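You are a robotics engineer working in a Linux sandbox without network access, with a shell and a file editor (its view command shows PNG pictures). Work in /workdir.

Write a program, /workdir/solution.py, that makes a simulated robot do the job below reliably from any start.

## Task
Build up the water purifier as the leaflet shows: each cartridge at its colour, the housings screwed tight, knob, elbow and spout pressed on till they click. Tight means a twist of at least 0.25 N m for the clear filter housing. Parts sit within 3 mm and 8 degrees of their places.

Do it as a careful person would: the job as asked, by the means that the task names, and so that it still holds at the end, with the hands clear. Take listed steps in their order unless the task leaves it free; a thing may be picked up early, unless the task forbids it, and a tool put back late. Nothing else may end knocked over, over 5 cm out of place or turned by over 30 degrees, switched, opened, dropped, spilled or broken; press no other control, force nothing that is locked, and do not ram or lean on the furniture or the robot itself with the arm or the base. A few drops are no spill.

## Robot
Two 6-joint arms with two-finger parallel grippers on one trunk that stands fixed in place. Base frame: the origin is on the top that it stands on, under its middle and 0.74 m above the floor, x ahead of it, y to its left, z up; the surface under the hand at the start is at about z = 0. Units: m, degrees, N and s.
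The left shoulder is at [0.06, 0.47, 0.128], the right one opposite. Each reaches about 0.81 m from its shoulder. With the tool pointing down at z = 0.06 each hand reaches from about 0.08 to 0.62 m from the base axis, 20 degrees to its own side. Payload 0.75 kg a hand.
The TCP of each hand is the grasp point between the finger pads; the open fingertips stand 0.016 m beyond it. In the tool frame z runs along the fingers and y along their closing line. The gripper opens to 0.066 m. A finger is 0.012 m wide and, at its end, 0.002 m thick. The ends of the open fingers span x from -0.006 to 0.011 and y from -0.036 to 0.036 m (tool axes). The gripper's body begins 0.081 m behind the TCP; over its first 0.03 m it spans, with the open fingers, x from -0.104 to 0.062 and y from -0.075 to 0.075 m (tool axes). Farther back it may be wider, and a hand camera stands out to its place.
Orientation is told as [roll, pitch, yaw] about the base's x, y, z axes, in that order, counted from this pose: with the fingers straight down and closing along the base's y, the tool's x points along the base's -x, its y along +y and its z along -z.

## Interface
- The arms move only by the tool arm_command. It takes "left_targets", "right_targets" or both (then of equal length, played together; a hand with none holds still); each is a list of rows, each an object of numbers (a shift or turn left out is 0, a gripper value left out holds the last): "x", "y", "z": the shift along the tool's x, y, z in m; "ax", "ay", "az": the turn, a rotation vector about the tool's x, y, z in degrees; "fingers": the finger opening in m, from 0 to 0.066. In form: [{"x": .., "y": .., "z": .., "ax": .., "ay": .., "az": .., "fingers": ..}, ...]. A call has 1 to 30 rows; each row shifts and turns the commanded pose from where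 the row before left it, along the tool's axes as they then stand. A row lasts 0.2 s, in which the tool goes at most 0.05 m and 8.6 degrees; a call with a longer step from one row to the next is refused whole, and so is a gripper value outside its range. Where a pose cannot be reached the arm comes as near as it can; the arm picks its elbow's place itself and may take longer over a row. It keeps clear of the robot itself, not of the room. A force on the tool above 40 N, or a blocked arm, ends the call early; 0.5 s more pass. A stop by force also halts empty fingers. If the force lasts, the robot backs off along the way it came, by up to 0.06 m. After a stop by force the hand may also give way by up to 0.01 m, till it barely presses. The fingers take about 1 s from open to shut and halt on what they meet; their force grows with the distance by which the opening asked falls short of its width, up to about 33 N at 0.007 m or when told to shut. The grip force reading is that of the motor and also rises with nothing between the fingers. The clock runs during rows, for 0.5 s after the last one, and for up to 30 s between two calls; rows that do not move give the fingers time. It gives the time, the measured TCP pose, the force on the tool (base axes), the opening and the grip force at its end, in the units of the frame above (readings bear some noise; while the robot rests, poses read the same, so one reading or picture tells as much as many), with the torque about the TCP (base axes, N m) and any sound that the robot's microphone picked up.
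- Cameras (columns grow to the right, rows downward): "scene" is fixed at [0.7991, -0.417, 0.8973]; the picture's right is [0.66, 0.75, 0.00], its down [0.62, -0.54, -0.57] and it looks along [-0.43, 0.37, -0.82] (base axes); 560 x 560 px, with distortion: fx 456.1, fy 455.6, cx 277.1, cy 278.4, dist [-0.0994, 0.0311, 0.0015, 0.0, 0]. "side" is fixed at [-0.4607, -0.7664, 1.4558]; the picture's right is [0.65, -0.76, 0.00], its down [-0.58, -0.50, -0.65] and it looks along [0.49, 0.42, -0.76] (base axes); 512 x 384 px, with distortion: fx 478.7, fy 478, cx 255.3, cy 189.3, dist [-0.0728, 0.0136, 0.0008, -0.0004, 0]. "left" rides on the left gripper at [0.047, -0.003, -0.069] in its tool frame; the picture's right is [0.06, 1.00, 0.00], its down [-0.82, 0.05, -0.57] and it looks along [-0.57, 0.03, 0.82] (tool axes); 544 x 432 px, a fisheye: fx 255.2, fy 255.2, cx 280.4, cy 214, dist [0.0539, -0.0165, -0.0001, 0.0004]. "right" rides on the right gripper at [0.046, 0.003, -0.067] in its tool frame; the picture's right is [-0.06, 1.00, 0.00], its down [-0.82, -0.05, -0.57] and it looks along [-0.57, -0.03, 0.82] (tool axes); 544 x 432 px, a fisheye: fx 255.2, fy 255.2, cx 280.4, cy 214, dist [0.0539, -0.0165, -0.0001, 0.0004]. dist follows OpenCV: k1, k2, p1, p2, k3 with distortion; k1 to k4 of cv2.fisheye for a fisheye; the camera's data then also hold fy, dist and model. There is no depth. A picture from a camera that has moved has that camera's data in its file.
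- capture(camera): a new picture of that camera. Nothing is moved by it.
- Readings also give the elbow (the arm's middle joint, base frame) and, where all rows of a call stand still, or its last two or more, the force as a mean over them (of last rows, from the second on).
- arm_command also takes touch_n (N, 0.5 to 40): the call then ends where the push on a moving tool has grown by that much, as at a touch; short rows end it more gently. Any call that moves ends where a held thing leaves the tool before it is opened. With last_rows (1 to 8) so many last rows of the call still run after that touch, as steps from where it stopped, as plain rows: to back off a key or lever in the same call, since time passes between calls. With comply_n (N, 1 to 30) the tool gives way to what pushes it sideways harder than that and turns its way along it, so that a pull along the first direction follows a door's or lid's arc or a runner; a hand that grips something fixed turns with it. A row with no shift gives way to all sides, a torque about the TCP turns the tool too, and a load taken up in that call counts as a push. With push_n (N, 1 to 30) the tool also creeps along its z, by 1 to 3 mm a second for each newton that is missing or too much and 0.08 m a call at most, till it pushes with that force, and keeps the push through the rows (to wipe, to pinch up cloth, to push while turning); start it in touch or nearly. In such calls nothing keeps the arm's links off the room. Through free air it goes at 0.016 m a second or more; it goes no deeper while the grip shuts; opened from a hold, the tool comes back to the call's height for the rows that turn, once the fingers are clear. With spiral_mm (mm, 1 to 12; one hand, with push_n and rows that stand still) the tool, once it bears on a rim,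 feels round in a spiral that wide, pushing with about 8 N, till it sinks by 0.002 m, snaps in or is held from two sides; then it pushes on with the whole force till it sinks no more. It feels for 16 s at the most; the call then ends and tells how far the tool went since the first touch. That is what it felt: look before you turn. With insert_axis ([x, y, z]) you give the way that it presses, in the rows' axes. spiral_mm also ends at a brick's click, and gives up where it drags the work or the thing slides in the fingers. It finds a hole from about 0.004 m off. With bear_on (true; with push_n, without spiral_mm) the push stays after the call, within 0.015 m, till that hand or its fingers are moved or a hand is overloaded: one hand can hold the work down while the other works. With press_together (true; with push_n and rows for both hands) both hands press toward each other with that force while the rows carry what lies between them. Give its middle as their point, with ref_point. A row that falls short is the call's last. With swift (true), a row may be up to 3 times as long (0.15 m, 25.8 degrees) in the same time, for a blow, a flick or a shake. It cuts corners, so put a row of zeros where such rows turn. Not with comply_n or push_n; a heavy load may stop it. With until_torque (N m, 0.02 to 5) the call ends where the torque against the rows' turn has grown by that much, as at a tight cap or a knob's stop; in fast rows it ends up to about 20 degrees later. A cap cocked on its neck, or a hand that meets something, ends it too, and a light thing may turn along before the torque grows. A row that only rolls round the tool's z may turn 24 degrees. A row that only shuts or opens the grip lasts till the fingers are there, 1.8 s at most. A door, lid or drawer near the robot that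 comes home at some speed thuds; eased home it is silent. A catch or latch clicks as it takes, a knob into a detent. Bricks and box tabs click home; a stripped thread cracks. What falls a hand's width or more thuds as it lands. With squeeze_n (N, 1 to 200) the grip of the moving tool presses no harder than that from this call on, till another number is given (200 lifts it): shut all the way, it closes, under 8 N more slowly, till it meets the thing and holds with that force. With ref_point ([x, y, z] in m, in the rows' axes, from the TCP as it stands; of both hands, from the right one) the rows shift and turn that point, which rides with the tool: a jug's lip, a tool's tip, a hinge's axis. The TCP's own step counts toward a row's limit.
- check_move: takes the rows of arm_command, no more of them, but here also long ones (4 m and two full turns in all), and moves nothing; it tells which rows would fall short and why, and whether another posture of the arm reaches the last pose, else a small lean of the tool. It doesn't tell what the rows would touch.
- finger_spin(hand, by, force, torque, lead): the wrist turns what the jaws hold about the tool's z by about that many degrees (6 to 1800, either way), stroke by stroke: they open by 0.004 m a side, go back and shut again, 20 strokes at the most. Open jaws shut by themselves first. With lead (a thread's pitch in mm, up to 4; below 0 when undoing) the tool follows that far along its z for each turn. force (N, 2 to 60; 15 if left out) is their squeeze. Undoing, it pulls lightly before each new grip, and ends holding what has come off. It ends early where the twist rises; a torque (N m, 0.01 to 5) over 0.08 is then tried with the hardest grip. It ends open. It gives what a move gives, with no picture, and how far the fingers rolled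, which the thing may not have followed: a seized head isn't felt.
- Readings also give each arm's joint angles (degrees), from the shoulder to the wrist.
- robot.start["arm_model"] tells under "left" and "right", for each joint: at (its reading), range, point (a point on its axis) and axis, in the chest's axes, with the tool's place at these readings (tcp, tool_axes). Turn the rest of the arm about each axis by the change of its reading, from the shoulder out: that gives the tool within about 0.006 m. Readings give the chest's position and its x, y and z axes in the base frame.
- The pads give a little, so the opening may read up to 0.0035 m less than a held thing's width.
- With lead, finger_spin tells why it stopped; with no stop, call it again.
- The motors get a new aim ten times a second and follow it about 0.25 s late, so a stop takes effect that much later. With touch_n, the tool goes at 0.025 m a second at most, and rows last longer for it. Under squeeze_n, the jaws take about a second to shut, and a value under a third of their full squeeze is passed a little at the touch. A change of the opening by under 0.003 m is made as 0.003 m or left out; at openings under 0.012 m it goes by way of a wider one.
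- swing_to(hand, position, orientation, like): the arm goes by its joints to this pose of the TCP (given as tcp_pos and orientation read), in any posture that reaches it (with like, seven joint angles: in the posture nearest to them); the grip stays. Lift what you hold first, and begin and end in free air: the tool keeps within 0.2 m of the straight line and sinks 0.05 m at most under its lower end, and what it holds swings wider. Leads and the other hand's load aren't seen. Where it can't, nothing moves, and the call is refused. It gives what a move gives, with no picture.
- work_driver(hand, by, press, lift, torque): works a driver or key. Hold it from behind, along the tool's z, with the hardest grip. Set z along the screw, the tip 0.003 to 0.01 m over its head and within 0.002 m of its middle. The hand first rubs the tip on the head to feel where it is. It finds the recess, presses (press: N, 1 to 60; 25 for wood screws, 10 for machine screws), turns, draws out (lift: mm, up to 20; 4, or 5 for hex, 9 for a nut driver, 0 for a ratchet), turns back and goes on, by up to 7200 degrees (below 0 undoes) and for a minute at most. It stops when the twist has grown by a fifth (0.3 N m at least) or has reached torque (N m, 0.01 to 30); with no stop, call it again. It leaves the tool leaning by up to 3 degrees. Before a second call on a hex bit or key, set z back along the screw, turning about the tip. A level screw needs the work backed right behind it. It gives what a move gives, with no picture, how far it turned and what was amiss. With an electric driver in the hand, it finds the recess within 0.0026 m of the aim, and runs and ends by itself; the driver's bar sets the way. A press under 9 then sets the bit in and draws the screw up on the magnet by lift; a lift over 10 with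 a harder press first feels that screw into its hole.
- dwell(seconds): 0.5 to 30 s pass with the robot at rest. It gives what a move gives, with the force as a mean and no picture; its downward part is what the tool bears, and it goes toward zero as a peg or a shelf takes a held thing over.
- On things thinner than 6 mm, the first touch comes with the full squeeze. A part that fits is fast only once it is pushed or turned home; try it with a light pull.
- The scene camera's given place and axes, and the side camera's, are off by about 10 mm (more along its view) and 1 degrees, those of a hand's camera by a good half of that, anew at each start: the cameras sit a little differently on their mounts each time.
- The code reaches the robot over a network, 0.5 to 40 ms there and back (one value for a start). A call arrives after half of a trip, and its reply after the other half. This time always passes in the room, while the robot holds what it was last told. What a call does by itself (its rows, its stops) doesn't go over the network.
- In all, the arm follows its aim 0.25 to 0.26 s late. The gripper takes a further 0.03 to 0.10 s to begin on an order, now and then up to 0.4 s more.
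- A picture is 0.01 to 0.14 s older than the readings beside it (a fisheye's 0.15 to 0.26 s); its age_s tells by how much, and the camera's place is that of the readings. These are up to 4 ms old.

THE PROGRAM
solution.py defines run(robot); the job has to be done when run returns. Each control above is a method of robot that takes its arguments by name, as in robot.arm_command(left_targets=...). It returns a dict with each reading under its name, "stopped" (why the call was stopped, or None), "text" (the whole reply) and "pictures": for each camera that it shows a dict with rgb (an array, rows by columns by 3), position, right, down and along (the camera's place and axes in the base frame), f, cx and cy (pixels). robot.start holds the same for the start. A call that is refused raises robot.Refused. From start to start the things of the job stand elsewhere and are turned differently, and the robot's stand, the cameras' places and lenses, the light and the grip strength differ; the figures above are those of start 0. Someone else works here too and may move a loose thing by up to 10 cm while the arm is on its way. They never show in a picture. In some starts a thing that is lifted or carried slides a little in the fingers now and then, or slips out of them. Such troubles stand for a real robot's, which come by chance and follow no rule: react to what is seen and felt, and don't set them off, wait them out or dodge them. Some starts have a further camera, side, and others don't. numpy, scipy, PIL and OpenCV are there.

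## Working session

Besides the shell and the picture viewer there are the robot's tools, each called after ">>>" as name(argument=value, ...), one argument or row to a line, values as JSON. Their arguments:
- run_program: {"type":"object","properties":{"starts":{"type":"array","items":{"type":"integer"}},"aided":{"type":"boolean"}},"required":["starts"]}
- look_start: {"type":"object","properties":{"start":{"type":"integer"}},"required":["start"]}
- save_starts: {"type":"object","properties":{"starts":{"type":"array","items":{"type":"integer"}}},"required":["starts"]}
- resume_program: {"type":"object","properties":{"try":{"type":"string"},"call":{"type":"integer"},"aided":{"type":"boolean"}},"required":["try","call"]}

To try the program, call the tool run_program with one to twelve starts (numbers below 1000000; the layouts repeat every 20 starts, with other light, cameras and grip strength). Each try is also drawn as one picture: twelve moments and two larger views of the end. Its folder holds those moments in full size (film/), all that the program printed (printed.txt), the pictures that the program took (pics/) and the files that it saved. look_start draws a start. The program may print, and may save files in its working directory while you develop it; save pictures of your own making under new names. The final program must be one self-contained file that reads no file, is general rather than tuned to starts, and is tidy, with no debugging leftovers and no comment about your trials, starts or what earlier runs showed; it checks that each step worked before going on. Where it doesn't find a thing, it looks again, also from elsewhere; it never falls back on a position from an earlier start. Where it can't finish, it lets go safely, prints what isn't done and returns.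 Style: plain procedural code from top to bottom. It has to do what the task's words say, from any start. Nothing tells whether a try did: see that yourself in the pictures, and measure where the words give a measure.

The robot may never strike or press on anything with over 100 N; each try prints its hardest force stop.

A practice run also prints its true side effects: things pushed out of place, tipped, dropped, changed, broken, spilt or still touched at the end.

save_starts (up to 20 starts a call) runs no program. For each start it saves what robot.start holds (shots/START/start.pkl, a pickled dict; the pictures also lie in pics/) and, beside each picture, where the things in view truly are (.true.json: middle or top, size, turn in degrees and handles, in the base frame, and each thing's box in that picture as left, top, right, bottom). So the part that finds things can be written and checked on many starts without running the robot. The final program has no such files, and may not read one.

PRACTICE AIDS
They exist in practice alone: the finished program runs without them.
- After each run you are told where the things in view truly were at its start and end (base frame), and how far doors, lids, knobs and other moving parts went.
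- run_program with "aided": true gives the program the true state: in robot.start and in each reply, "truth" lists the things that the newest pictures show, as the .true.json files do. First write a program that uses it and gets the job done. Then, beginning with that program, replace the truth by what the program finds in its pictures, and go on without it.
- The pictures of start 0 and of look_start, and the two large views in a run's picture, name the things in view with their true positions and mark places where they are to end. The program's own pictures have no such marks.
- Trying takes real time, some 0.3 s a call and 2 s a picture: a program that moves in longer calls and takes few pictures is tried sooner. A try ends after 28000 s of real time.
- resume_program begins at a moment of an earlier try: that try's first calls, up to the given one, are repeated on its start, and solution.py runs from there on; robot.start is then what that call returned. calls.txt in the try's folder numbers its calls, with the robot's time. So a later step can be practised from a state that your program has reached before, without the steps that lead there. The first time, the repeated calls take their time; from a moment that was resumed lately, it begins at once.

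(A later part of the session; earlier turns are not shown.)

```bash
cd /workdir && cat src/c_eye.py src/d_find.py
```

```text
# ---------------------------------------------------------------- the hand cameras

def mount_of(hand, picture):
    """The camera's given place on the tool."""
    left, _, right = np.linalg.svd(np.stack([picture["right"], picture["down"], picture["along"]], 1))
    return invert(read_pose(hand)) @ frame(picture["position"], left @ right)


def true_mount(hand, calibration):
    mount = world["mount"][hand]
    return frame(mount[:3, 3] + calibration[EYE_SHIFT], spin(calibration[EYE_TURN]) @ mount[:3, :3])


def eye_pose(view, calibration=None):
    hand = view["hand"]
    calibration = world["calibration"][hand] if calibration is None else calibration
    return (foot_pose(hand, calibration) @ nominal_pose(hand, view["joints"] + calibration[OFFSETS])
            @ true_mount(hand, calibration))


def project(lens, eye, points):
    local = (points - eye[:3, 3]) @ eye[:3, :3]
    off_axis = np.hypot(local[..., 0], local[..., 1]) + 1e-12
    angle = np.minimum(np.arctan2(off_axis, local[..., 2]), 1.7)
    scale = angle * np.polyval([*lens["dist"][::-1], 1], angle ** 2) / off_axis
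    return np.stack([lens["f"] * scale * local[..., 0] + lens["cx"], lens["fy"] * scale * local[..., 1] + lens["cy"]], -1)


def sample(image, pixels):
    """The image's values at pixels given as rows by columns by 2."""
    pixels = pixels.astype(np.float32)
    return cv2.remap(image, pixels[..., 0], pixels[..., 1], cv2.INTER_LINEAR, borderMode=cv2.BORDER_CONSTANT)


def finger_section(depth, gap):
    """The x and y ranges of one finger at this z of the tool."""
    back = FINGERTIP - depth
    return ((max(-0.002 - 0.45 * back, -0.028), min(0.010 + 0.37 * back, 0.033)),
            (gap / 2, gap / 2 + min(0.002 + 0.38 * back, 0.025)))


def open_field(hand, lens, gap):
    """Where the picture shows the room, and neither the fingers nor the dark corners."""
    field = np.zeros(lens["rgb"].shape[:2], np.uint8)
    cv2.circle(field, (int(lens["cx"]), int(lens["cy"])), int(1.07 * lens["f"]), 1, -1)
    field[:3], field[-45:], field[:, :3], field[:, -3:] = 0, 0, 0, 0
    eye = true_mount(hand, world["calibration"][hand])
    for side, depth in itertools.product((-1, 1), np.arange(FINGERTIP, -0.075, -0.008)):
        corners = [(x, side * y, z) for z in (depth, depth - 0.008) for xs, ys in [finger_section(z, gap)]
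                   for x in np.linspace(*xs, 4) for y in np.linspace(*ys, 3)]
        cv2.fillConvexPoly(field, cv2.convexHull(project(lens, eye, np.array(corners)).astype(np.int32)), 0)
    return cv2.erode(field, np.ones((7, 7), np.uint8)).astype(np.float32)


def view_of(hand, picture):
    return {"hand": hand, "joints": read_joints(hand), "lens": picture, "maps": {},
            "field": open_field(hand, picture, finger_gap(hand))}


def look(hand):
    call("dwell", seconds=0.5)
    return view_of(hand, world["robot"].capture(camera=hand)["pictures"][hand])


def colour_cast(views):
    """The factors that make the grey trays neutral in a camera's pictures."""
    spots = np.mgrid[0.2:0.55:0.005, -0.5:0.5:0.005, 0:1].reshape(3, 1, -1).T.reshape(1, -1, 3)
    colours = []
    for view in views:
        pixels = project(view["lens"], eye_pose(view), spots)
        colours.append(sample(view["lens"]["rgb"], pixels)[sample(view["field"], pixels) > 0.99])
    colours = np.concatenate(colours).astype(float)
    red, green, blue = colours.T
    grey = colours[(np.abs(blue - red) < 0.14 * (blue + red)) & (green > 80) & (colours.max(1) < 235)]
    return np.median(grey[:, 1:2] / grey, 0) if len(grey) > 200 else np.ones(3)


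def balanced(view):
    """The picture without the camera's colour cast, scaled so that its usual brightness is 160."""
    if "balanced" not in view["maps"]:
        picture = view["lens"]["rgb"].astype(np.float32) * world["white"][view["hand"]].astype(np.float32)
        usual = np.median(picture[::4, ::4, 1][view["field"][::4, ::4] > 0])
        view["maps"]["balanced"] = picture * np.float32(np.clip(160 / max(usual, 1), 0.7, 1.6))
    return view["maps"]["balanced"]


def standing_out(view):
    """How much each pixel differs from the background around it."""
    picture = np.clip(balanced(view) * 0.8, 0, 255).astype(np.uint8)
    difference = cv2.GaussianBlur(picture.astype(np.float32) - cv2.medianBlur(picture, 51), (0, 0), 0.8)
    return np.abs(difference[..., 1]) + 1.5 * np.abs(difference[..., 2] - difference[..., 0])


def gleam(picture):
    """How much narrow stripes and spots are brighter than what is beside them."""
    disc = cv2.getStructuringElement(cv2.MORPH_ELLIPSE, (25, 25))
    return cv2.morphologyEx(cv2.GaussianBlur(picture, (0, 0), 0.7), cv2.MORPH_TOPHAT, disc)


def contrast_map(view, tint):
    """A picture that is brighter on things of this tint than around them. White may be lit or shaded: any change counts."""
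    if tint not in view["maps"]:
        red, green, blue = np.moveaxis(balanced(view), 2, 0)
        recipe = {"blue": lambda: 0.55 * blue - red, "clear": lambda: 1.5 * (0.9 * blue - red), "red": lambda: red - green,
                  "orange": lambda: 0.7 * red - blue, "slab": lambda: blue, "flange": lambda: blue, "green": lambda: green,
                  "white": lambda: balanced(view),
                  "black": lambda: -np.maximum(red, blue), "hole": lambda: -red,
                  "steel": lambda: 60 * np.tanh(standing_out(view) / 30)}
        view["maps"][tint] = np.ascontiguousarray(recipe[tint](), np.float32)
    return view["maps"][tint]


def ramp(values, low, high):
    return np.clip((values - low) / (high - low), 0, 1)


def likeness_map(view, tint):
    """From 0 to 1, how much each pixel looks like this tint."""
    if ("like", tint) not in view["maps"]:
        red, green, blue = np.moveaxis(balanced(view), 2, 0)
        cool, ruddy, yellow = ((a - b) / (a + b + 20) for a, b in ((blue, red), (red, green), (green, blue)))
        grey, glare = ramp(np.abs(cool), 0.16, 0.09), ramp(view["lens"]["rgb"], 238.0, 251.0)
        recipe = {"blue": lambda: ramp(cool, 0.19, 0.33), "clear": lambda: ramp(cool, 0.035, 0.09),
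                  "red": lambda: ramp(ruddy, 0.14, 0.26) * ramp(yellow, 0.16, 0.08),
                  "orange": lambda: ramp(red - blue + 40 * glare[..., 0], 95, 120) * ramp(yellow, 0.06, 0.12),
                  "white": lambda: np.maximum(ramp(green, 175, 215), glare[..., 1]) * grey,
                  "black": lambda: ramp(np.maximum(red, blue), 125, 90), "hole": lambda: ramp(red, 110, 60),
                  "steel": lambda: ramp(gleam(blue), 20, 50) * ramp(cool, 0.2, 0.1), "flange": lambda: likeness_map(view, "steel"),
                  "plain": lambda: ramp(standing_out(view), 30, 14),
                  "wood": lambda: ramp(cool, -0.11, -0.16) * ramp(cool, -0.5, -0.42) * ramp(yellow, 0.02, 0.06)}
        view["maps"]["like", tint] = np.ascontiguousarray(recipe[tint](), np.float32)
    return view["maps"]["like", tint]


# ---------------------------------------------------------------- fitting outlines

def cylinder_outline(eye, start, axis, size, radius, bore):
    """Points on a cylinder's outline as seen from the eye, with the outline's direction and the way out."""
    height = np.dot(eye - start, axis)
    toward = eye - start - height * axis
    edge = np.arccos(min(1.0, radius / (length(toward) + 1e-9)))
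    first = unit(toward)
    second = np.cross(axis, first)
    rows = []
    if edge > 0.3 and not bore:
        count = int(size / 0.006 + 0.7)
        for side in (-edge, edge):
            out = np.cos(side) * first + np.sin(side) * second
            rows += [(start + (k + 0.5) / count * size * axis + radius * out, axis, out) for k in range(count)]
    if radius > 0.0046:
        count = int(12 + radius / 0.001)
        angles = ((np.arange(count) + 0.5) / count - 0.5) * 2 * np.pi
        outs = np.outer(np.cos(angles), first) + np.outer(np.sin(angles), second)
        for level, sign, faces_eye in ((0, -1, height < 0), (size, 1, height > size)):
            shown = outs[np.full(count, faces_eye) if bore else (np.abs(angles) > edge) == faces_eye]
            rows += zip(start + level * axis + radius * shown, np.cross(axis, shown), shown + sign * axis)
    return rows


def slab_outline(eye, pose):
    """The top edges of the base that stand against the table."""
    rows = []
    for side, sign in itertools.product((0, 1), (-1, 1)):
        out, along = sign * pose[:3, side], pose[:3, 1 - side]
        middle = pose[:3, 3] + SLAB[side] * out + (SLAB[2] - 0.001) * pose[:3, 2]
        if np.dot(eye - middle, out) < 0:
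            rows += [(middle + step * along, along, out + pose[:3, 2])
                     for step in np.arange(0.012 - SLAB[1 - side], SLAB[1 - side] - 0.011, 0.012)]
    return rows


def outline(view, kind, pose, others=None):
    """The visible outline of a thing: points, pixels, outward normals in the picture and tints."""
    eye, lens, own = eye_pose(view), view["lens"], solids(shape_of(kind), pose)
    rows, tints = [], []
    for start, axis, size, radius, tint in zip(*own.values()):
        found = cylinder_outline(eye[:3, 3], start, axis, size, radius, tint == "hole") if tint != "None" else []
        rows, tints = rows + found, tints + [tint] * len(found)
    if kind == "base":
        found = slab_outline(eye[:3, 3], pose)
        rows, tints = rows + found, tints + ["slab"] * len(found)
    (points, along, out), tints = np.moveaxis(np.array(rows), 1, 0), np.array(tints, object)
    sight = points - eye[:3, 3]
    across = unit(np.cross(along, sight))
    across *= np.sign(np.sum(across * out, 1))[:, None]
    scene = own if others is None else joined([own, others])
    hits = ray_hits(eye[:3, 3], unit(sight + 0.0007 * across), scene)
    hidden = hits.min(1) < length(sight) - 0.002
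    merged = np.isfinite(hits.min(1)) & (scene["tint"][hits.argmin(1)] == tints)
    pixels = project(lens, eye, points)
    way = unit(project(lens, eye, points + 1e-4 * along) - pixels)
    normals = np.stack([way[:, 1], -way[:, 0]], 1)
    normals *= np.sign(np.sum(normals * (project(lens, eye, points + 1e-4 * across) - pixels), 1))[:, None]
    keep = ~hidden & ~merged & (sample(view["field"], pixels[None])[0] > 0.99)
    return points[keep], pixels[keep], normals[keep], tints[keep]


def find_edges(view, pixels, normals, tints, reach):
    """How far along each normal the thing's edge lies, and whether there is a clear one."""
    steps = np.arange(-reach - 1.5, reach + 1.51, 0.5)
    offsets, clear = np.zeros(len(pixels)), np.zeros(len(pixels), bool)
    for tint in set(tints):
        chosen = tints == tint
        profile = sample(contrast_map(view, tint), pixels[chosen, None] + steps[:, None] * normals[chosen, None])
        drop = profile[:, :-4] - profile[:, 4:]
        drop = length(drop) if drop.ndim == 3 else drop
        peaks = drop[:, 1:-1] * (drop[:, 1:-1] >= drop[:, :-2]) * (drop[:, 1:-1] >= drop[:, 2:])
        best, line = np.argmax(peaks * (1 - 0.4 * (steps[3:-3] / reach) ** 2), 1), np.arange(len(drop))
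        before, peak, after = (drop[line, best + k] for k in range(3))
        offsets[chosen] = steps[3 + best] + np.clip((before - after) / np.minimum(before - 2 * peak + after, -1e-6), -2, 2) / 4
        clear[chosen] = peaks[line, best] > 16
    if len(pixels):
        beyond = pixels + (offsets + np.array([[3], [9]]))[..., None] * normals
        on_finger = (sample(contrast_map(view, "green"), beyond)[0] < 30) & (sample(view["field"], beyond)[1] < 0.99)
        clear &= ~on_finger | (tints == "hole")
    return offsets, clear


def nudged(pose, change, pivot):
    """The pose after a small shift (m) and turn (degrees) about the pivot."""
    turn = spin(change[3:6])
    return frame(pivot + change[:3] + turn @ (pose[:3, 3] - pivot), turn @ pose[:3, :3])


def fit(kind, pose, views, spread, reaches=(8, 5, 3, 2, 2), others=None, axes=np.eye(3)):
    """Moves a thing's outline onto the edges in the views. The spread, along and about the axes, holds it back.

    Gives the pose, the share of the outline that lies on edges, the number of such points and the fit's information."""
    both = np.kron(np.eye(2), axes)
    prior = np.zeros((8, 8))
    prior[:6, :6], prior[6:, 6:] = both @ np.diag(np.asarray(spread, float) ** -2) @ both.T, np.eye(2) / 0.5 ** 2
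    middle, total = middle_of(kind), np.zeros(8)
    for reach in reaches:
        pivot, rows, offsets, shown = carry(pose, middle), [np.zeros((0, 8))], [np.zeros(0)], 0
        for view in views:
            points, pixels, normals, tints = outline(view, kind, pose, others) if in_sight(view, pivot) else ([],) * 4
            if len(points):
                offset, clear = find_edges(view, pixels, normals, tints, reach)
                moved = project(view["lens"], eye_pose(view), points[:, None] + 1e-5 * np.eye(3))
                pull = np.sum((moved - pixels[:, None]) * normals[:, None], 2) / 1e-5
                row = np.column_stack([pull, np.radians(np.cross(points - pivot, pull)), tints != "slab", tints == "slab"])
                rows, offsets, shown = rows + [row[clear]], offsets + [offset[clear]], shown + len(points)
        rows, offsets, change = np.concatenate(rows), np.concatenate(offsets), np.zeros(8)
        for scale in (reach / 2, reach / 3, reach / 4, reach / 4):
            weighed = rows.T / (1 + ((offsets - rows @ change) / scale) ** 2) / (2 * scale) ** 2
            change = np.linalg.solve(weighed @ rows + prior, weighed @ offsets - prior @ total)
        pose = nudged(pose, change, pivot)
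        total[:6] += change[:6]
    support = int(np.sum(np.abs(offsets - rows @ change) < np.maximum(1.1, 0.0005 * length(rows[:, :3]))))
    information = np.linalg.inv(np.linalg.inv(weighed @ rows + prior)[:6, :6])
    return {"pose": pose, "share": support / max(shown, 1), "support": support, "shown": shown,
            "information": information, "pivot": pivot}


def in_sight(view, point):
    eye = eye_pose(view)
    return angle_between(point - eye[:3, 3], eye[:3, 2]) < 72


def slid_into_place(view, kind, pose, reach):
    """The pose after the shift across the picture that lays the outline best on edges."""
    points, pixels, normals, tints = outline(view, kind, pose)
    if len(points) < 10:
        return pose
    steps = np.arange(-reach, reach + 1, 2.0)
    shifts, score = np.stack(np.meshgrid(steps, steps), -1).reshape(-1, 1, 2), 0
    for tint in set(tints):
        smooth, chosen = cv2.GaussianBlur(contrast_map(view, tint), (0, 0), 2), tints == tint
        inside, outside = (sample(smooth, pixels[chosen] + shifts + side * normals[chosen]) for side in (-3, 3))
        score = score + np.clip(inside - outside, 0, 100).sum(1)
    eye, middle = eye_pose(view), points.mean(0)
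    moved = project(view["lens"], eye, middle + 1e-3 * np.eye(3)) - project(view["lens"], eye, middle)
    return shifted(pose, 1e-3 * np.linalg.pinv(moved.T) @ shifts[np.argmax(score), 0])


# ---------------------------------------------------------------- calibrating the arms on the base

def sight_base(view):
    """Notes how the base stands to the camera in this view, if it shows clearly."""
    guess = slid_into_place(view, "base", world["base"], 44)
    found = fit("base", guess, [view], [0.03, 0.03, 0.03, 10, 10, 10], (12, 10, 8, 5, 3, 2, 2))
    if found["share"] > 0.7 and found["support"] > 70:
        to_eye = invert(eye_pose(view))
        both = np.kron(np.eye(2), to_eye[:3, :3])
        covariance = both @ np.linalg.inv(found["information"]) @ both.T + np.diag([1e-4] * 3 + [0.04] * 3) ** 2
        world["sightings"].append({"view": {key: view[key] for key in ("hand", "joints")}, "stand": len(world["stands"]) - 1,
                                   "pose": to_eye @ found["pose"], "pivot": carry(invert(found["pose"]), found["pivot"]),
                                   "weight": np.linalg.cholesky(np.linalg.inv(covariance)).T})
    return found


def calibrate():
    """Finds both arms' calibration, and where the base stood, from all sightings."""
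    size = len(CALIBRATION_SPREAD)

    def unpack(x):
        return ({hand: x[k * size:(k + 1) * size] * CALIBRATION_SPREAD for k, hand in enumerate(HANDS)},
                [flat_pose(*stand) for stand in x[2 * size:].reshape(-1, 3) * [0.01, 0.01, 1]])

    def misfit(x):
        calibration, stands = unpack(x)
        rows = [x[:2 * size]]
        for seen in world["sightings"]:
            pose = invert(eye_pose(seen["view"], calibration[seen["view"]["hand"]])) @ stands[seen["stand"]]
            rows.append(seen["weight"] @ np.concatenate([carry(pose, seen["pivot"]) - carry(seen["pose"], seen["pivot"]),
                                                         spin_of(pose[:3, :3] @ seen["pose"][:3, :3].T)]))
        return np.concatenate(rows)

    x = np.concatenate([world["calibration"][hand] / CALIBRATION_SPREAD for hand in HANDS]
                       + [[100 * stand[0, 3], 100 * stand[1, 3], bearing(stand[:, 0])] for stand in world["stands"]])
    x = least_squares(misfit, x, max_nfev=8).x
    solution = least_squares(misfit, x, loss="cauchy", f_scale=3, max_nfev=8)
    old, (world["calibration"], world["stands"]) = world["calibration"], unpack(solution.x)
    world["base"] = world["stands"][-1]
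    for hand in world["aim"]:
        world["aim"][hand] = world["aim"][hand] + (world["calibration"][hand] - old[hand])[OFFSETS]
    return solution


# ---------------------------------------------------------------- finding things

CELL = 0.002
BENCH = (0.06, 0.64, -0.70, 0.70)     # x and y ranges in which things are looked for
TRAY_TOP = 0.004
LEAFLET_HALF, LEAFLET_LEAN = 0.21, 0.27

# Rows of marks by which the base is found, and how far behind its middle they lie.
BASE_MARKS = [([upright(SLAB[2], BOSS_TOP, 0.0233, "blue", x) for x, _ in BOSSES], BOSSES[0][1]),
              ([upright(SLAB[2], PORT_TOP, 0.006, "hole", x) for x, _ in (INLET, OUTLET)], INLET[1])]


def chart(views, area=BENCH):
    """A top view of an area that is drawn from several pictures, at any height."""
    xs, ys = np.arange(area[0], area[1], CELL), np.arange(area[2], area[3], CELL)
    return {"views": views, "corner": np.array([xs[0], ys[0]]), "cells": np.stack(np.meshgrid(xs, ys, indexing="ij"), -1),
            "rays": {}, "layers": {}}


def layer(sheet, tint, height):
    """The mean and the greatest likeness of a tint over the views, in the plane at this height."""
    level = round(height / CELL)
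    if level not in sheet["rays"]:
        coarse = sheet["cells"][::5, ::5]
        points, sheet["rays"][level] = np.dstack([coarse, np.full(coarse.shape[:2], level * CELL)]), []
        for view in sheet["views"]:
            eye = eye_pose(view)
            nearness = ramp(length(points - eye[:3, 3]), 0.62, 0.3) ** 2
            sheet["rays"][level].append(np.dstack([project(view["lens"], eye, points), nearness]).astype(np.float32))
    if (tint, level) not in sheet["layers"]:
        size = sheet["cells"].shape[1::-1]
        total, weights, best = (np.zeros(size[::-1], np.float32) for _ in range(3))
        for view, coarse in zip(sheet["views"], sheet["rays"][level]):
            fine = cv2.warpAffine(coarse, np.diag([5.0, 5.0, 0])[:2], size, borderMode=cv2.BORDER_REPLICATE)
            weight, value = sample(view["field"], fine) * fine[..., 2], sample(likeness_map(view, tint), fine)
            total, weights, best = total + weight * value, weights + weight, np.maximum(best, value * (weight > 0.1))
        sheet["layers"][tint, level] = total / (weights + 0.1), best
    return sheet["layers"][tint, level]


def match_map(sheet, shape, pose):
    """How well a thing, turned and raised as the pose says, matches at each cell."""
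    group = solids(shape, pose)
    ends = np.concatenate([group["start"], group["start"] + group["axis"] * group["length"][:, None]])
    steps = np.arange(0, length(ends[:, :2]).max() + group["radius"].max() + 0.008, CELL)
    steps = np.concatenate([-steps[:0:-1], steps])
    cells = np.stack(np.meshgrid(steps, steps, indexing="ij"), -1).reshape(-1, 2)
    product, tints = 1, sorted(set(group["tint"]) - {"None"})
    for tint in tints:
        own, score = group["tint"] == tint, 0
        low, high = ends[np.tile(own, 2), 2].min(), ends[np.tile(own, 2), 2].max()
        shares = (0.97,) if tint == "hole" else (0.6,) if high - low < 0.025 else (0.35, 0.65, 0.95)
        for height in CELL * np.round((low + (high - low) * np.array(shares)) / CELL):
            apart = distances(np.column_stack([cells, np.full(len(cells), height)]), group)
            inside = (apart[:, own].min(1) < 0) & ((apart[:, group["tint"] == "hole"] > 0.002).all(1) | (tint == "hole"))
            around = (apart[:, own].min(1) > 0.002) & (apart[:, own].min(1) < 0.008)
            if tint == "clear":
                around &= apart.min(1) > 0.002
            kernel = inside / max(inside.sum(), 1) - (1 if tint in ("steel", "flange") else 0.6) * around / max(around.sum(), 1)
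            score = score + cv2.filter2D(layer(sheet, tint, height)[0], -1, kernel.reshape(len(steps), -1).astype(np.float32),
                                         borderType=cv2.BORDER_CONSTANT) / len(shares)
        product = product * np.maximum(cv2.dilate(score, np.ones((5, 5))) if tint == "steel" else score, 0.03)
    return product ** (1 / len(tints))


def peaks(sheet, scores):
    """The best cells of several score maps, as (score, x, y, number of the map)."""
    best = np.max(scores, 0)
    rows, columns = np.nonzero((best == cv2.dilate(best, np.ones((13, 13), np.uint8))) & (best > 0.12))
    found = [(best[r, c], *sheet["cells"][r, c], int(np.argmax([score[r, c] for score in scores]))) for r, c in zip(rows, columns)]
    return sorted(found, reverse=True)


def nearest_views(views, point, count=6):
    def shows(view):
        return in_sight(view, point) and sample(view["field"], project(view["lens"], eye_pose(view), point)[None, None])[0, 0] > 0

    return sorted(filter(shows, views), key=lambda view: length(eye_pose(view)[:3, 3] - point))[:count]


def solids_of(things):
    return joined([solids(shape_of(thing["kind"]), thing["pose"]) for thing in things]) if things else None


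def all_but(thing):
    """The solids of the base and of the other things that are known."""
    return solids_of([{"kind": "base", "pose": world["base"]}] + [other for other in world["things"] if other is not thing])


def centre_of(thing):
    return carry(thing["pose"], middle_of(thing["kind"]))


def overlaps(kind, pose, others):
    own = solids(SHAPES[kind], pose)
    cores = np.concatenate([own["start"] + own["axis"] * own["length"][:, None] * share for share in (0.1, 0.5, 0.9)])
    return others is not None and distances(cores, others).min() < 0


def floor_under(point):
    """The height of what a loose thing would lie on here."""
    return SLAB[2] if np.all(np.abs(carry(invert(world["base"]), point)[:2]) < SLAB[:2]) else TRAY_TOP


def wobble(kind):
    """By how many degrees a resting thing may lean from its posture."""
    return 2 if kind in ("elbow", "knob") else 8


def candidates(sheet, kind, count, others, floor=TRAY_TOP):
    """Fitted poses of things of this kind that lie on this floor in the charted area, each with a merit."""
    def possible(seed):
        centre = carry(seed[1], middle_of(kind))
        return floor_under(centre) == floor and leaflet_distance(centre[None])[0] > 0 and not overlaps(kind, seed[1], others)

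    found = []
    for rank, (axes, height, bearings, odds) in enumerate(POSTURES[kind]):
        poses = [frame([0, 0, height + floor], about_z(360 * k / bearings) @ axes) for k in range(bearings)]
        poses = [shifted(pose, -(pose[:3, :3] @ middle_of(kind)) * [1, 1, 0]) for pose in poses]
        shape = TELLTALES.get(kind, SHAPES[kind]) if rank == 0 else SHAPES[kind]
        seeds = [(score, shifted(poses[number], [x, y, 0]))
                 for score, x, y, number in peaks(sheet, [match_map(sheet, shape, pose) for pose in poses])]
        for score, pose in itertools.islice(filter(possible, seeds), count + 2):
            views = nearest_views(sheet["views"], carry(pose, middle_of(kind)))
            result = fit(kind, pose, views, [0.01, 0.01, 0.002, wobble(kind) / 3, wobble(kind) / 3, 25], (6, 4, 3, 2), others)
            doubts = sum(length(result["pivot"] - place) < 0.025 for name, place in world["decoys"] if name == kind)
            found.append({**result, "kind": kind, "rank": rank, "odds": odds, "merit": odds * score * result["share"] * 0.4 ** doubts})
    return found


def area_around(point, half):
    return point[0] - half, point[0] + half, point[1] - half, point[1] + half


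def search(views):
    """Lists the loose things that are still wanted, the most telling kinds first."""
    world["sheet"], world["things"] = chart(views), []
    on_base = chart(views, area_around(world["base"][:3, 3], 0.16))
    for kinds in (("housing",), CARTRIDGES, ("ring",), ("stopper", "elbow"), ("spout",), ("knob", "holder")):
        wanted, others = {kind: world["wanted"][kind] for kind in kinds}, all_but(None)
        found = [thing for kind in kinds if wanted[kind] for thing in candidates(world["sheet"], kind, wanted[kind], others)]
        found += [{**thing, "merit": 0.7 * thing["merit"]} for kind in kinds if wanted[kind] and world["begun"] == kind
                  for thing in candidates(on_base, kind, 0, others, SLAB[2])]
        for thing in sorted(found, key=lambda thing: -thing["merit"]):
            if wanted[thing["kind"]] and thing["merit"] > 0.05 and not overlaps(thing["kind"], thing["pose"], all_but(None)):
                wanted[thing["kind"]] -= 1
                world["things"].append(thing)


def find_base(views):
    """The base's pose from the picture that shows it best, or None."""
    found, turns = [], [flat_pose(0, 0, yaw) for yaw in range(0, 180, 6)]
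    for view, (shape, row) in itertools.product(views, BASE_MARKS):
        sheet = chart([view], (0.08, 0.6, -0.3, 0.3))
        for _, x, y, number in peaks(sheet, [match_map(sheet, shape, turn) for turn in turns])[:1]:
            for flip in (0, 180):
                pose = shifted(turns[number], [x, y, 0]) @ flat_pose(0, 0, flip) @ frame([0, -row, 0])
                found.append(fit("base", pose, [view], [0.03, 0.03, 0.03, 10, 10, 10], (10, 8, 5, 3, 2)))
    found = [result for result in found if result["share"] > 0.7 and result["support"] > 60]
    return levelled(max(found, key=lambda result: result["support"] * result["share"] ** 4)["pose"]) if found else None


def levelled(pose):
    return flat_pose(pose[0, 3], pose[1, 3], bearing(pose[:, 0]))


def find_leaflet(views):
    """The middle of the leaflet's front foot: a wide patch beyond the work that has bare table before and beside it."""
    sheet = chart(views, (0.4, 0.72, -0.5, 0.5))
    x, y = np.abs(np.mgrid[-40:41, -125:126] * CELL) * np.stack([np.sign(np.arange(-40, 41))[:, None], np.ones((81, 1))])
    parts = [(x > 0) & (y < LEAFLET_HALF), (x < 0) & (x > -0.011) & (y < 0.12), (x > 0.02) & (y > LEAFLET_HALF)]
    kernel = sum(weight * part / part.sum() for weight, part in zip((-2, 0.7, 1.3), parts))
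    score = cv2.filter2D(layer(sheet, "wood", 0)[0], -1, kernel.astype(np.float32))[:-45]
    return sheet["cells"][np.unravel_index(np.argmax(score), score.shape)]


def leaflet_distance(points):
    foot, middle = world["leaflet"]
    before, beside = foot + LEAFLET_LEAN * points[:, 2] - points[:, 0], np.abs(points[:, 1] - middle) - LEAFLET_HALF
    return np.minimum(np.maximum(before, beside), 0) + np.hypot(np.maximum(before, 0), np.maximum(beside, 0))


def read_labels(views):
    """The cartridges' colours in the order of the bosses, from the labels on the base's front, or None."""
    patch = np.mgrid[-0.025:0.0251:0.001, 0:1, 0.013:0.0211:0.001].reshape(3, 1, -1).T.reshape(1, -1, 3)
    colours = []
    for x, _ in BOSSES:
        points, seen = carry(world["base"], patch + [x, -SLAB[1], 0]), []
        for view in views:
            pixels = project(view["lens"], eye_pose(view), points)
            facing = angle_between(eye_pose(view)[:3, 3] - points[0].mean(0), -world["base"][:3, 1]) < 66
            if facing and in_sight(view, points[0, 0]) and sample(view["field"], pixels).min() > 0.99:
                seen.append(np.median(sample(balanced(view), pixels)[0], 0))
        if not seen:
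            return None
        colours.append(np.median(seen, 0))
    red, green, blue = np.transpose(colours)
    orange, black, white = np.argmax((red - blue) / (red + blue + 20)), np.argmin(red), np.argmax(blue)
    names = {orange: "orange", black: "black", white: "white"}
    return [names[number] for number in range(3)] if len(names) == 3 else None
```

```bash
cd /workdir && cat src/e_room.py src/f_plan.py
```

```text
# ---------------------------------------------------------------- keeping clear

def box_points(*ranges):
    grid = np.stack(np.meshgrid(*(np.linspace(low, high, int((high - low) / 0.014) + 2) for low, high in ranges)), -1).reshape(-1, 3)
    return grid[np.any((grid == grid.min(0)) | (grid == grid.max(0)), 1)]


# Points on the gripper's rail, its camera, the block opposite and the wrist.
HAND_BODY = np.concatenate([box_points((-0.035, 0.028), (-0.075, 0.075), (-0.105, -0.081)),
                            box_points((0.035, 0.062), (-0.01, 0.01), (-0.095, -0.072)),
                            box_points((-0.104, -0.06), (-0.025, 0.025), (-0.135, -0.081)),
                            *(circle(0.042, 13) + depth * UP for depth in np.arange(-0.12, -0.25, -0.02))])
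FIXTURES = [upright(0, 0.8, 0.045, None)] + [upright(0, top, radius, None, *SHOULDER[hand][:2])
                                             for hand in HANDS for top, radius in ((0.025, 0.1), (0.15, 0.075))]
FLAT_RING = [upright(-RING_WALL, RING_WALL, RING_RADIUS + RING_WALL, None)]
RACK = [((-0.032, y, -0.005), (0.032, y, -0.005), 0.003, None) for y in (-0.009, 0.009)]
CRUISE = 0.17    # nothing on the table but the leaflet is as high


@functools.lru_cache(None)
def finger_points(gap):
    return np.array([(x, side * y, z) for z in (FINGERTIP, 0.011, 0.004, -0.006, -0.02, -0.035, -0.05, -0.065)
                     for xs, ys in [finger_section(z, gap)] for x in np.linspace(*xs, 3) for y in ys for side in (-1, 1)])


def hand_points(hand):
    """Points on the hand and on what it holds, in the tool's frame."""
    points = [HAND_BODY, finger_points(round(finger_gap(hand), 3))]
    if hand in world["held"]:
        load = world["held"][hand]
        points += [carry(load["in_hand"], end + circle(radius, 9)) for *ends, radius, _ in SHAPES[load["kind"]] for end in ends]
    return np.concatenate(points)


def obstacles(without=None):
    groups = [solids(FIXTURES, np.eye(4)), solids(shape_of("base"), world["base"])]
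    for thing in world["things"]:
        if thing is not without:
            groups.append(solids(FLAT_RING if thing["kind"] == "ring" else SHAPES[thing["kind"]], thing["pose"]))
        if thing.get("racked"):
            groups.append(solids(RACK, thing["pose"]))
    return joined(groups)


def clearance(points, group):
    """How far the points keep from the solids, the base's slab and the leaflet, up to 0.04 m."""
    near = distances(points[::11], group).min(0) < 0.06
    apart = distances(points, {key: values[near] for key, values in group.items()}).min(initial=0.04)
    over_slab = length(np.maximum(np.abs(carry(invert(world["base"]), points)) - SLAB, 0)).min()
    return min(apart, over_slab, leaflet_distance(points).min() - 0.004)


# ---------------------------------------------------------------- travelling

def nearest_hand(point):
    return min(HANDS, key=lambda hand: length(point - SHOULDER[hand]))


def aloft(hand, q, level):
    """The joint angles after the hand has risen above the level: straight up while it can, then from the shoulder."""
    points = hand_points(hand)
    for _ in range(60):
        pose = pose_at(hand, q)
        if carry(pose, points)[:, 2].min() >= level:
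            break
        higher = easy_joints(hand, shifted(pose, 0.005 * UP))
        q = higher if higher is not None and np.abs(higher - q).max() < 10 else q - [0, 1, 0, 0, 0, 0]
    return q


def way_is_free(hand, start, end, level, group):
    clouds = [carry(pose_at(hand, q), hand_points(hand)) for q in np.linspace(start, end, int(np.abs(end - start).max() / 5) + 2)]
    gaps = [clearance(cloud, group) for cloud in clouds]
    return min(cloud[:, 2].min() for cloud in clouds) > level and min(gaps) > min(0.025, 0.8 * gaps[0], 0.8 * gaps[-1])


def travel(hand, goal):
    """Goes to a pose in free air, if it is far then over everything on the table."""
    start, end, group = joints(hand), joints_for(hand, goal), obstacles()
    if end is None:
        raise Trouble(f"the {hand} hand does not reach there")
    low = min(carry(pose, hand_points(hand))[:, 2].min() for pose in (tool(hand), goal))
    if length(tool(hand)[:3, 3] - goal[:3, 3]) < 0.15 and way_is_free(hand, start, end, low - 0.012, group):
        return swing(hand, end)
    for level, detour in itertools.product(CRUISE + np.array([0.005, 0.04, 0.08]), ([], [parking(hand)])):
        stops = [aloft(hand, start, level), *detour, aloft(hand, end, level)]
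        if all(way_is_free(hand, a, b, CRUISE - 0.01, group) for a, b in zip(stops, stops[1:])):
            break
    else:
        raise Trouble(f"there is no free way for the {hand} hand")
    for before, q in zip([start, *stops], [*stops, end]):
        if np.abs(q - before).max() > 0.5:
            swing(hand, q)


def overhead(hand, turn, reach, height, tilt=0):
    """A pose over the table, so far from the shoulder and turned so far toward the other arm."""
    point = SHOULDER[hand] * [1, 1, 0] + about_z(turn if hand == "right" else -turn) @ [reach, 0, height]
    return frame(point, leaning(hand, point, tilt))


def parking(hand):
    return joints_for(hand, overhead(hand, 15, 0.25, 0.28))


def park(hand):
    if np.abs(joints(hand) - parking(hand)).max() > 3:
        travel(hand, pose_at(hand, parking(hand)))


def give_way_to(hand):
    """Parks the other hand."""
    park(HANDS[1 - HANDS.index(hand)])


def rise(hand, height):
    start = joints(hand)
    lowest = carry(tool(hand), hand_points(hand))[:, 2].min()
    glide({hand: pose_at(hand, aloft(hand, start, lowest + height))}, 0.012)


# ---------------------------------------------------------------- looking around

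# Poses for a look over the whole table, and other ones for a second look.
ROUNDS = [[(-5, 0.24, 0.28, 0), (-3, 0.38, 0.28, -5), (20, 0.41, 0.28, -5), (20, 0.30, 0.28, 0), (45, 0.26, 0.28, 0),
           (42, 0.42, 0.28, -3), (62, 0.43, 0.28, 0), (78, 0.32, 0.28, 0)],
          [(-25, 0.3, 0.25, -8), (-10, 0.45, 0.23, -12), (5, 0.22, 0.24, -22), (10, 0.34, 0.21, -8), (30, 0.44, 0.22, -10),
           (35, 0.33, 0.21, -8), (50, 0.22, 0.24, -22), (52, 0.48, 0.21, -3), (72, 0.42, 0.22, -10)]]


def survey(number):
    views = []
    for hand in HANDS:
        give_way_to(hand)
        grip(WIDE_OPEN, hand)
        for place in ROUNDS[number % len(ROUNDS)]:
            travel(hand, overhead(hand, *place))
            views.append(look(hand))
    return views


def viewpoints(hand, point, near, far, lowest):
    """Joint angles at which the camera has a free look at the point from such a distance."""
    chance, group, found = np.random.default_rng(len(world["decoys"])), obstacles(), []
    for _ in range(700):
        axes = leaning(hand, point, *chance.uniform([-35, -180, -70], [45, 180, 70]))
        sight = unit(np.array([-0.15, chance.uniform(-0.3, 0.3), 1])) * chance.uniform(near, far)
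        pose = frame(point - axes @ (sight + world["mount"][hand][:3, 3]), axes)
        q = easy_joints(hand, pose)
        if q is not None and q[4] > 25 and abs(q[3]) < 70:
            points = carry(pose, hand_points(hand))
            if points[:, 2].min() > lowest and clearance(points, group) > 0.025:
                found.append(q)
    if not found:
        raise Trouble(f"the {hand} hand has no way to look there")
    return np.array(found)


def calibrate_on_base(count):
    """Each hand looks at the base from postures that differ as much as may be."""
    world["stands"].append(world["base"])
    views = []
    for hand in HANDS:
        give_way_to(hand)
        postures = viewpoints(hand, carry(world["base"], [0, 0, 0.04]), 0.2, 0.33, CRUISE + 0.01)
        weighed, chosen = postures * [3, 2, 2, 1.5, 1.5, 0.35], [int(np.argmax(postures[:, 5]))]
        while len(chosen) < count:
            chosen.append(int(np.argmax(np.min(length(weighed[:, None] - weighed[chosen]), 1))))
        for q in sorted(postures[chosen], key=lambda q: q[5]):
            travel(hand, pose_at(hand, q))
            views.append(look(hand))
            sight_base(views[-1])
    for hand in HANDS:
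        if sum(seen["view"]["hand"] == hand and seen["stand"] == len(world["stands"]) - 1 for seen in world["sightings"]) < count / 2:
            raise Trouble("the base does not show where it was seen")
    calibrate()
    return views


def close_views(point, top, others):
    """Two close looks at a point from different sides."""
    hand = nearest_hand(point)
    give_way_to(hand)
    postures, views = viewpoints(hand, point, 0.16, 0.25, max(0.1, top + 0.03)), []
    eyes = np.array([(pose_at(hand, q) @ world["mount"][hand])[:3, 3] for q in postures])
    sights = unit(eyes - point)
    costs = 12 * length(eyes - point) + 3 * (1 - sights[:, 2]) + 3 * np.isfinite(ray_hits(point + 0.005 * UP, sights, others).min(1))
    for _ in range(2):
        best = np.argmin(costs + length((postures - joints(hand)) * [1, 1, 1, 1, 1, 0.5]) / 120)
        travel(hand, pose_at(hand, postures[best]))
        views.append(look(hand))
        costs += 4 * ramp(sights @ sights[best], 0.8, 0.95)
    return views


def extent(thing):
    """The heights of a thing's lowest and highest points."""
    own = solids(SHAPES[thing["kind"]], thing["pose"])
    ends = np.stack([own["start"][:, 2], own["start"][:, 2] + own["axis"][:, 2] * own["length"]])
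    bulge = own["radius"] * length(own["axis"][:, :2])
    return (ends - bulge).min(), (ends + bulge).max()


def rack_bearing(views, pose):
    """The direction of the bars under a ring, or None if there are none."""
    cells = np.dstack([*np.mgrid[-0.015:0.0151:0.001, -0.015:0.0151:0.001], np.full((31, 31), -0.003)]) + pose[:3, 3]
    along_x, along_y = np.gradient(np.mean([sample(contrast_map(view, "green"), project(view["lens"], eye_pose(view), cells))
                                            for view in views], 0))
    stripes = np.mean((along_x + 1j * along_y) ** 2)
    return np.degrees(np.angle(stripes)) / 2 + 90 if abs(stripes) > 15 else None


def examine(thing):
    """Finds out from near by how a thing lies. It may have been moved since it was seen."""
    kind, others = thing["kind"], all_but(thing)
    for _ in range(3):
        centre = centre_of(thing)
        views = close_views(centre, extent(thing)[1], others)
        sheet = chart(views, area_around(centre, 0.14))
        found = [{"pose": thing["pose"], "merit": 0.6, "odds": 1}]
        for floor in {TRAY_TOP, floor_under(centre)}:
            found += sorted(candidates(sheet, kind, 1, others, floor), key=lambda option: -option["merit"])[:4]
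        spread = [0.004, 0.004, 0.004, wobble(kind), wobble(kind), 8]
        found = [{**option, **fit(kind, option["pose"], views, spread, (5, 3, 2, 2), others)} for option in found]
        best = max(found, key=lambda option: option["share"] ** 3 * (option["merit"] * option["odds"]) ** 0.3
                   * min(1, option["support"] / 40) / (1 + length(option["pivot"] - centre) / 0.3))
        if best["share"] < LEAST_SHARE.get(kind, 0.6):
            break
        thing.update(pose=best["pose"], share=best["share"])
        if length(best["pivot"] - centre) < 0.04:
            bars = rack_bearing(views, thing["pose"]) if kind == "ring" else None
            thing["racked"] = bars is not None
            if thing["racked"]:
                thing["pose"] = thing["pose"] @ flat_pose(0, 0, bars - bearing(thing["pose"][:, 0]))
            return True
    return False


def locate(kind):
    """A loose thing of this kind, examined; one on the base comes first. Where none is known, the table is searched again."""
    while True:
        known = [thing for thing in world["things"] if thing["kind"] == kind]
        if known:
            thing = max(known, key=lambda thing: (floor_under(centre_of(thing)), -thing.get("failures", 0), thing["merit"]))
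            if examine(thing):
                return thing
            forget(thing)
            world["decoys"].append((kind, centre_of(thing)))
        elif world["searches"] < 3:
            world["searches"] += 1
            search(survey(world["searches"]))
        else:
            raise Trouble("it is not to be found")


def forget(thing):
    world["things"] = [other for other in world["things"] if other is not thing]


# ---------------------------------------------------------------- planning grasps

def fan(point, width, angles, closing=0, depth=0.006, cost=0.0):
    """Grasps of a point with the fingers slanted by these angles about their closing line; a low camera is preferred."""
    slants = [about_z(closing) @ about_y(-angle) @ about_z(roll) @ FINGERS_DOWN for angle in angles for roll in (0, 180)]
    return [{"pose": frame(point - axes @ (0.003, 0, depth), axes), "point": np.array(point, float), "width": width,
             "cost": cost + 0.5 * max(0, axes[2, 0])} for axes in slants]


GRASPS = {
    "ring": fan((0, -RING_RADIUS, 0), 0.0044, (-20, 0, 20), depth=0.012) + fan((0, -RING_RADIUS, 0), 0.0044, (0,), depth=0.0145, cost=1),
    "stopper": fan((0, 0, 0.0135), 0.032, range(0, 181, 15), depth=0.008),
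    "housing": fan((0, 0, 0.082), 0.056, range(0, 76, 15)) + fan((0, 0, 0.06), 0.056, range(45, 151, 15), cost=0.2),
    "knob": fan((0, 0, 0.014), 0.028, range(0, 136, 15)),
    "elbow": fan((0, 0, 0.027), 0.018, range(-120, 121, 15), 90)
    + fan((0, -0.012, 0.027), 0.0415, range(-120, 121, 15), depth=0.01, cost=0.3)
    + fan((0, -0.012, 0.027), 0.0415, range(-75, 76, 15), depth=0.0135, cost=0.8),
    "spout": fan((0, 0, 0.09), 0.009, range(-45, 46, 15), 90, cost=0.3) + fan((0, 0, 0.06), 0.009, range(-60, 61, 15), 90)
    + fan((0, 0, 0.055), 0.009, range(-105, 106, 15), depth=0.012, cost=0.8),
    **{colour: fan((0, 0, 0.062), 0.038, range(0, 76, 15)) + fan((0, 0, 0.048), 0.038, range(45, 106, 15), cost=0.2)
       for colour in CARTRIDGES},
}
ROUND = ("ring", "stopper", "housing", "knob", *CARTRIDGES)
STOP_COST = 3.0


def turns_of(pose, step=15):
    return [pose @ flat_pose(0, 0, angle) for angle in range(0, 360, step)]


def equal_poses(kind, pose):
    """A round thing is the same however it is turned about its axis."""
    if kind not in ROUND:
        return [pose]
    across = np.cross(UP, pose[:3, 2])
    level = bearing(across @ pose[:3, :3]) - 90 if length(across) > 0.15 else 0
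    return turns_of(pose @ flat_pose(0, 0, level))


def posture_cost(hand, pose, lift):
    """How awkward a pose of the tool is for the arm, which must also reach above it."""
    tilt = np.degrees(np.arccos(np.clip(-pose[2, 2], -1, 1)))
    q = easy_joints(hand, pose) if tilt < 72 and abs(pose[2, 1]) < 0.45 else None
    if q is None or easy_joints(hand, shifted(pose, lift * UP)) is None:
        return np.inf
    return (tilt / 60) ** 2 + (q[3] / 110) ** 2 + (q[5] / 260) ** 2 + ramp(q[4], 30, 14) + 0.5 * ramp(q[2], 45, 27)


def crowding_cost(pose, gap, lift, group, floor=TRAY_TOP, own=None):
    """How near the hand comes to anything on its way straight down to a pose."""
    fingers = carry(pose, finger_points(round(gap, 3)))
    points = np.concatenate([carry(pose, HAND_BODY), fingers])
    if points[:len(HAND_BODY), 2].min() < floor + 0.012 or fingers[:, 2].min() < floor - 0.001:
        return np.inf
    points = np.concatenate([points, fingers + 0.012 * UP, points + lift / 2 * UP, points + lift * UP])
    free = clearance(points, group)
    if free < 0.0005 or (own is not None and distances(points, own).min() < 0.002):
        return np.inf
    return 0.005 / (free + 0.001) + max(0, floor + 0.003 - fingers[:, 2].min()) / 0.002


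def easiest(hand, poses, gap, lift, group, floor=TRAY_TOP, owns=None):
    """The cost and the number of the best among poses of the tool."""
    best = np.inf, 0
    for cost, number in sorted((posture_cost(hand, pose, lift), number) for number, pose in enumerate(poses)):
        if cost + 0.2 >= best[0]:
            break
        best = min(best, (cost + crowding_cost(poses[number], gap, lift, group, floor, owns and owns[number]), number))
    return best


def opening_for(grasp):
    return min(WIDE_OPEN, grasp["width"] + (0.016 if grasp["width"] > 0.006 else 0.01))


def holds(kind, place, group):
    """Adds to a place what each grasp of each hand costs there, and the thing's pose for it."""
    table = np.full((len(HANDS), len(GRASPS[kind]), 2), np.inf)
    owns, first = [solids(SHAPES[kind], pose) for pose in place["poses"]], place["poses"][0]
    top = extent({"kind": kind, "pose": first})[1]
    for (side, hand), (number, grasp) in itertools.product(enumerate(HANDS), enumerate(GRASPS[kind])):
        if length(first[:2, 3] - SHOULDER[hand][:2]) < 0.76:
            lift = max(place["entry"], top - carry(first, grasp["point"])[2]) + 0.025
            table[side, number] = easiest(hand, [pose @ grasp["pose"] for pose in place["poses"]], opening_for(grasp),
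                                          lift, group, place.get("floor", TRAY_TOP), owns)
    return {**place, "costs": table[..., 0] + [grasp["cost"] / 2 for grasp in GRASPS[kind]], "choices": table[..., 1]}


def free_spots(group):
    """For each hand, and for both, a place on the table that is bare and far from other things."""
    sheet, spots = world["sheet"], []
    bare = cv2.erode(layer(sheet, "plain", 0.002)[0], cv2.getStructuringElement(cv2.MORPH_ELLIPSE, (37, 37)))[::5, ::5].ravel()
    cells = np.column_stack([sheet["cells"][::5, ::5].reshape(-1, 2), np.full(len(bare), 0.02)])
    over_slab = length(np.maximum(np.abs(carry(invert(world["base"]), cells)) - SLAB, 0))
    space = np.minimum.reduce([distances(cells, group).min(1), over_slab, leaflet_distance(cells)])
    for wish in (0.36, 0.34), (0.36, -0.34), (0.4, 0):
        score = np.minimum(space, 0.1) + 0.1 * np.minimum(bare, 0.7) - 0.35 * length(cells[:, :2] - wish) - (space < 0.04)
        spots.append(cells[np.argmax(score)] * [1, 1, 0] + TRAY_TOP * UP)
    return spots


def stopping_places(kind, group):
    """Where a thing can be put down between two grasps."""
    places = []
    for spot, (axes, height, _, _) in itertools.product(free_spots(group), RESTING[kind]):
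        for yaw in range(0, 360, 30 if axes[2, 2] < 0.5 else 360):
            pose = frame(spot + height * UP, about_z(yaw) @ axes)
            places.append({"poses": equal_poses(kind, shifted(pose, -(pose[:3, :3] @ middle_of(kind)) * [1, 1, 0])), "entry": 0.01})
    if kind in ("elbow", "spout"):
        ports = [frame([*port, PLUG_SEAT + 0.003]) for port in ((INLET, OUTLET) if kind == "elbow" else (OUTLET,))]
        places += [{"poses": [world["base"] @ pose], "entry": 0.013, "on_base": True} for port in ports for pose in turns_of(port, 30)]
    return places


def plan(thing, goal):
    """The first leg of the cheapest way to bring a thing to its goal: hand, grasp, the thing's pose before and after."""
    kind, group = thing["kind"], obstacles(thing)
    floor = float(np.clip(extent(thing)[0] + 0.001, 0, TRAY_TOP))
    start = holds(kind, {"poses": equal_poses(kind, thing["pose"]), "entry": 0.015, "floor": floor}, group)
    places = [holds(kind, goal, group)]
    if np.min(start["costs"] + places[0]["costs"]) > STOP_COST + 1:
        places += [holds(kind, place, group) for place in stopping_places(kind, group)]
    costs = np.array([place["costs"] for place in places])
    legs, to_go = np.min(costs[:, None] + costs, axis=(2, 3)), np.array([0] + [np.inf] * (len(places) - 1))
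    for _ in range(2):
        to_go[1:] = STOP_COST + np.min(legs + to_go, 1)[1:]
    totals = start["costs"] + costs + to_go[:, None, None]
    if not np.isfinite(totals.min()):
        raise Trouble("no hand can take it as it lies")
    where, side, number = np.unravel_index(np.argmin(totals), totals.shape)
    before, after = (place["poses"][int(place["choices"][side, number])] for place in (start, places[where]))
    return {"hand": HANDS[side], "grasp": GRASPS[kind][number], "before": before, "after": after, "final": where == 0,
            "entry": places[where]["entry"], "on_base": "on_base" in places[where], "cost": totals.min()}
```

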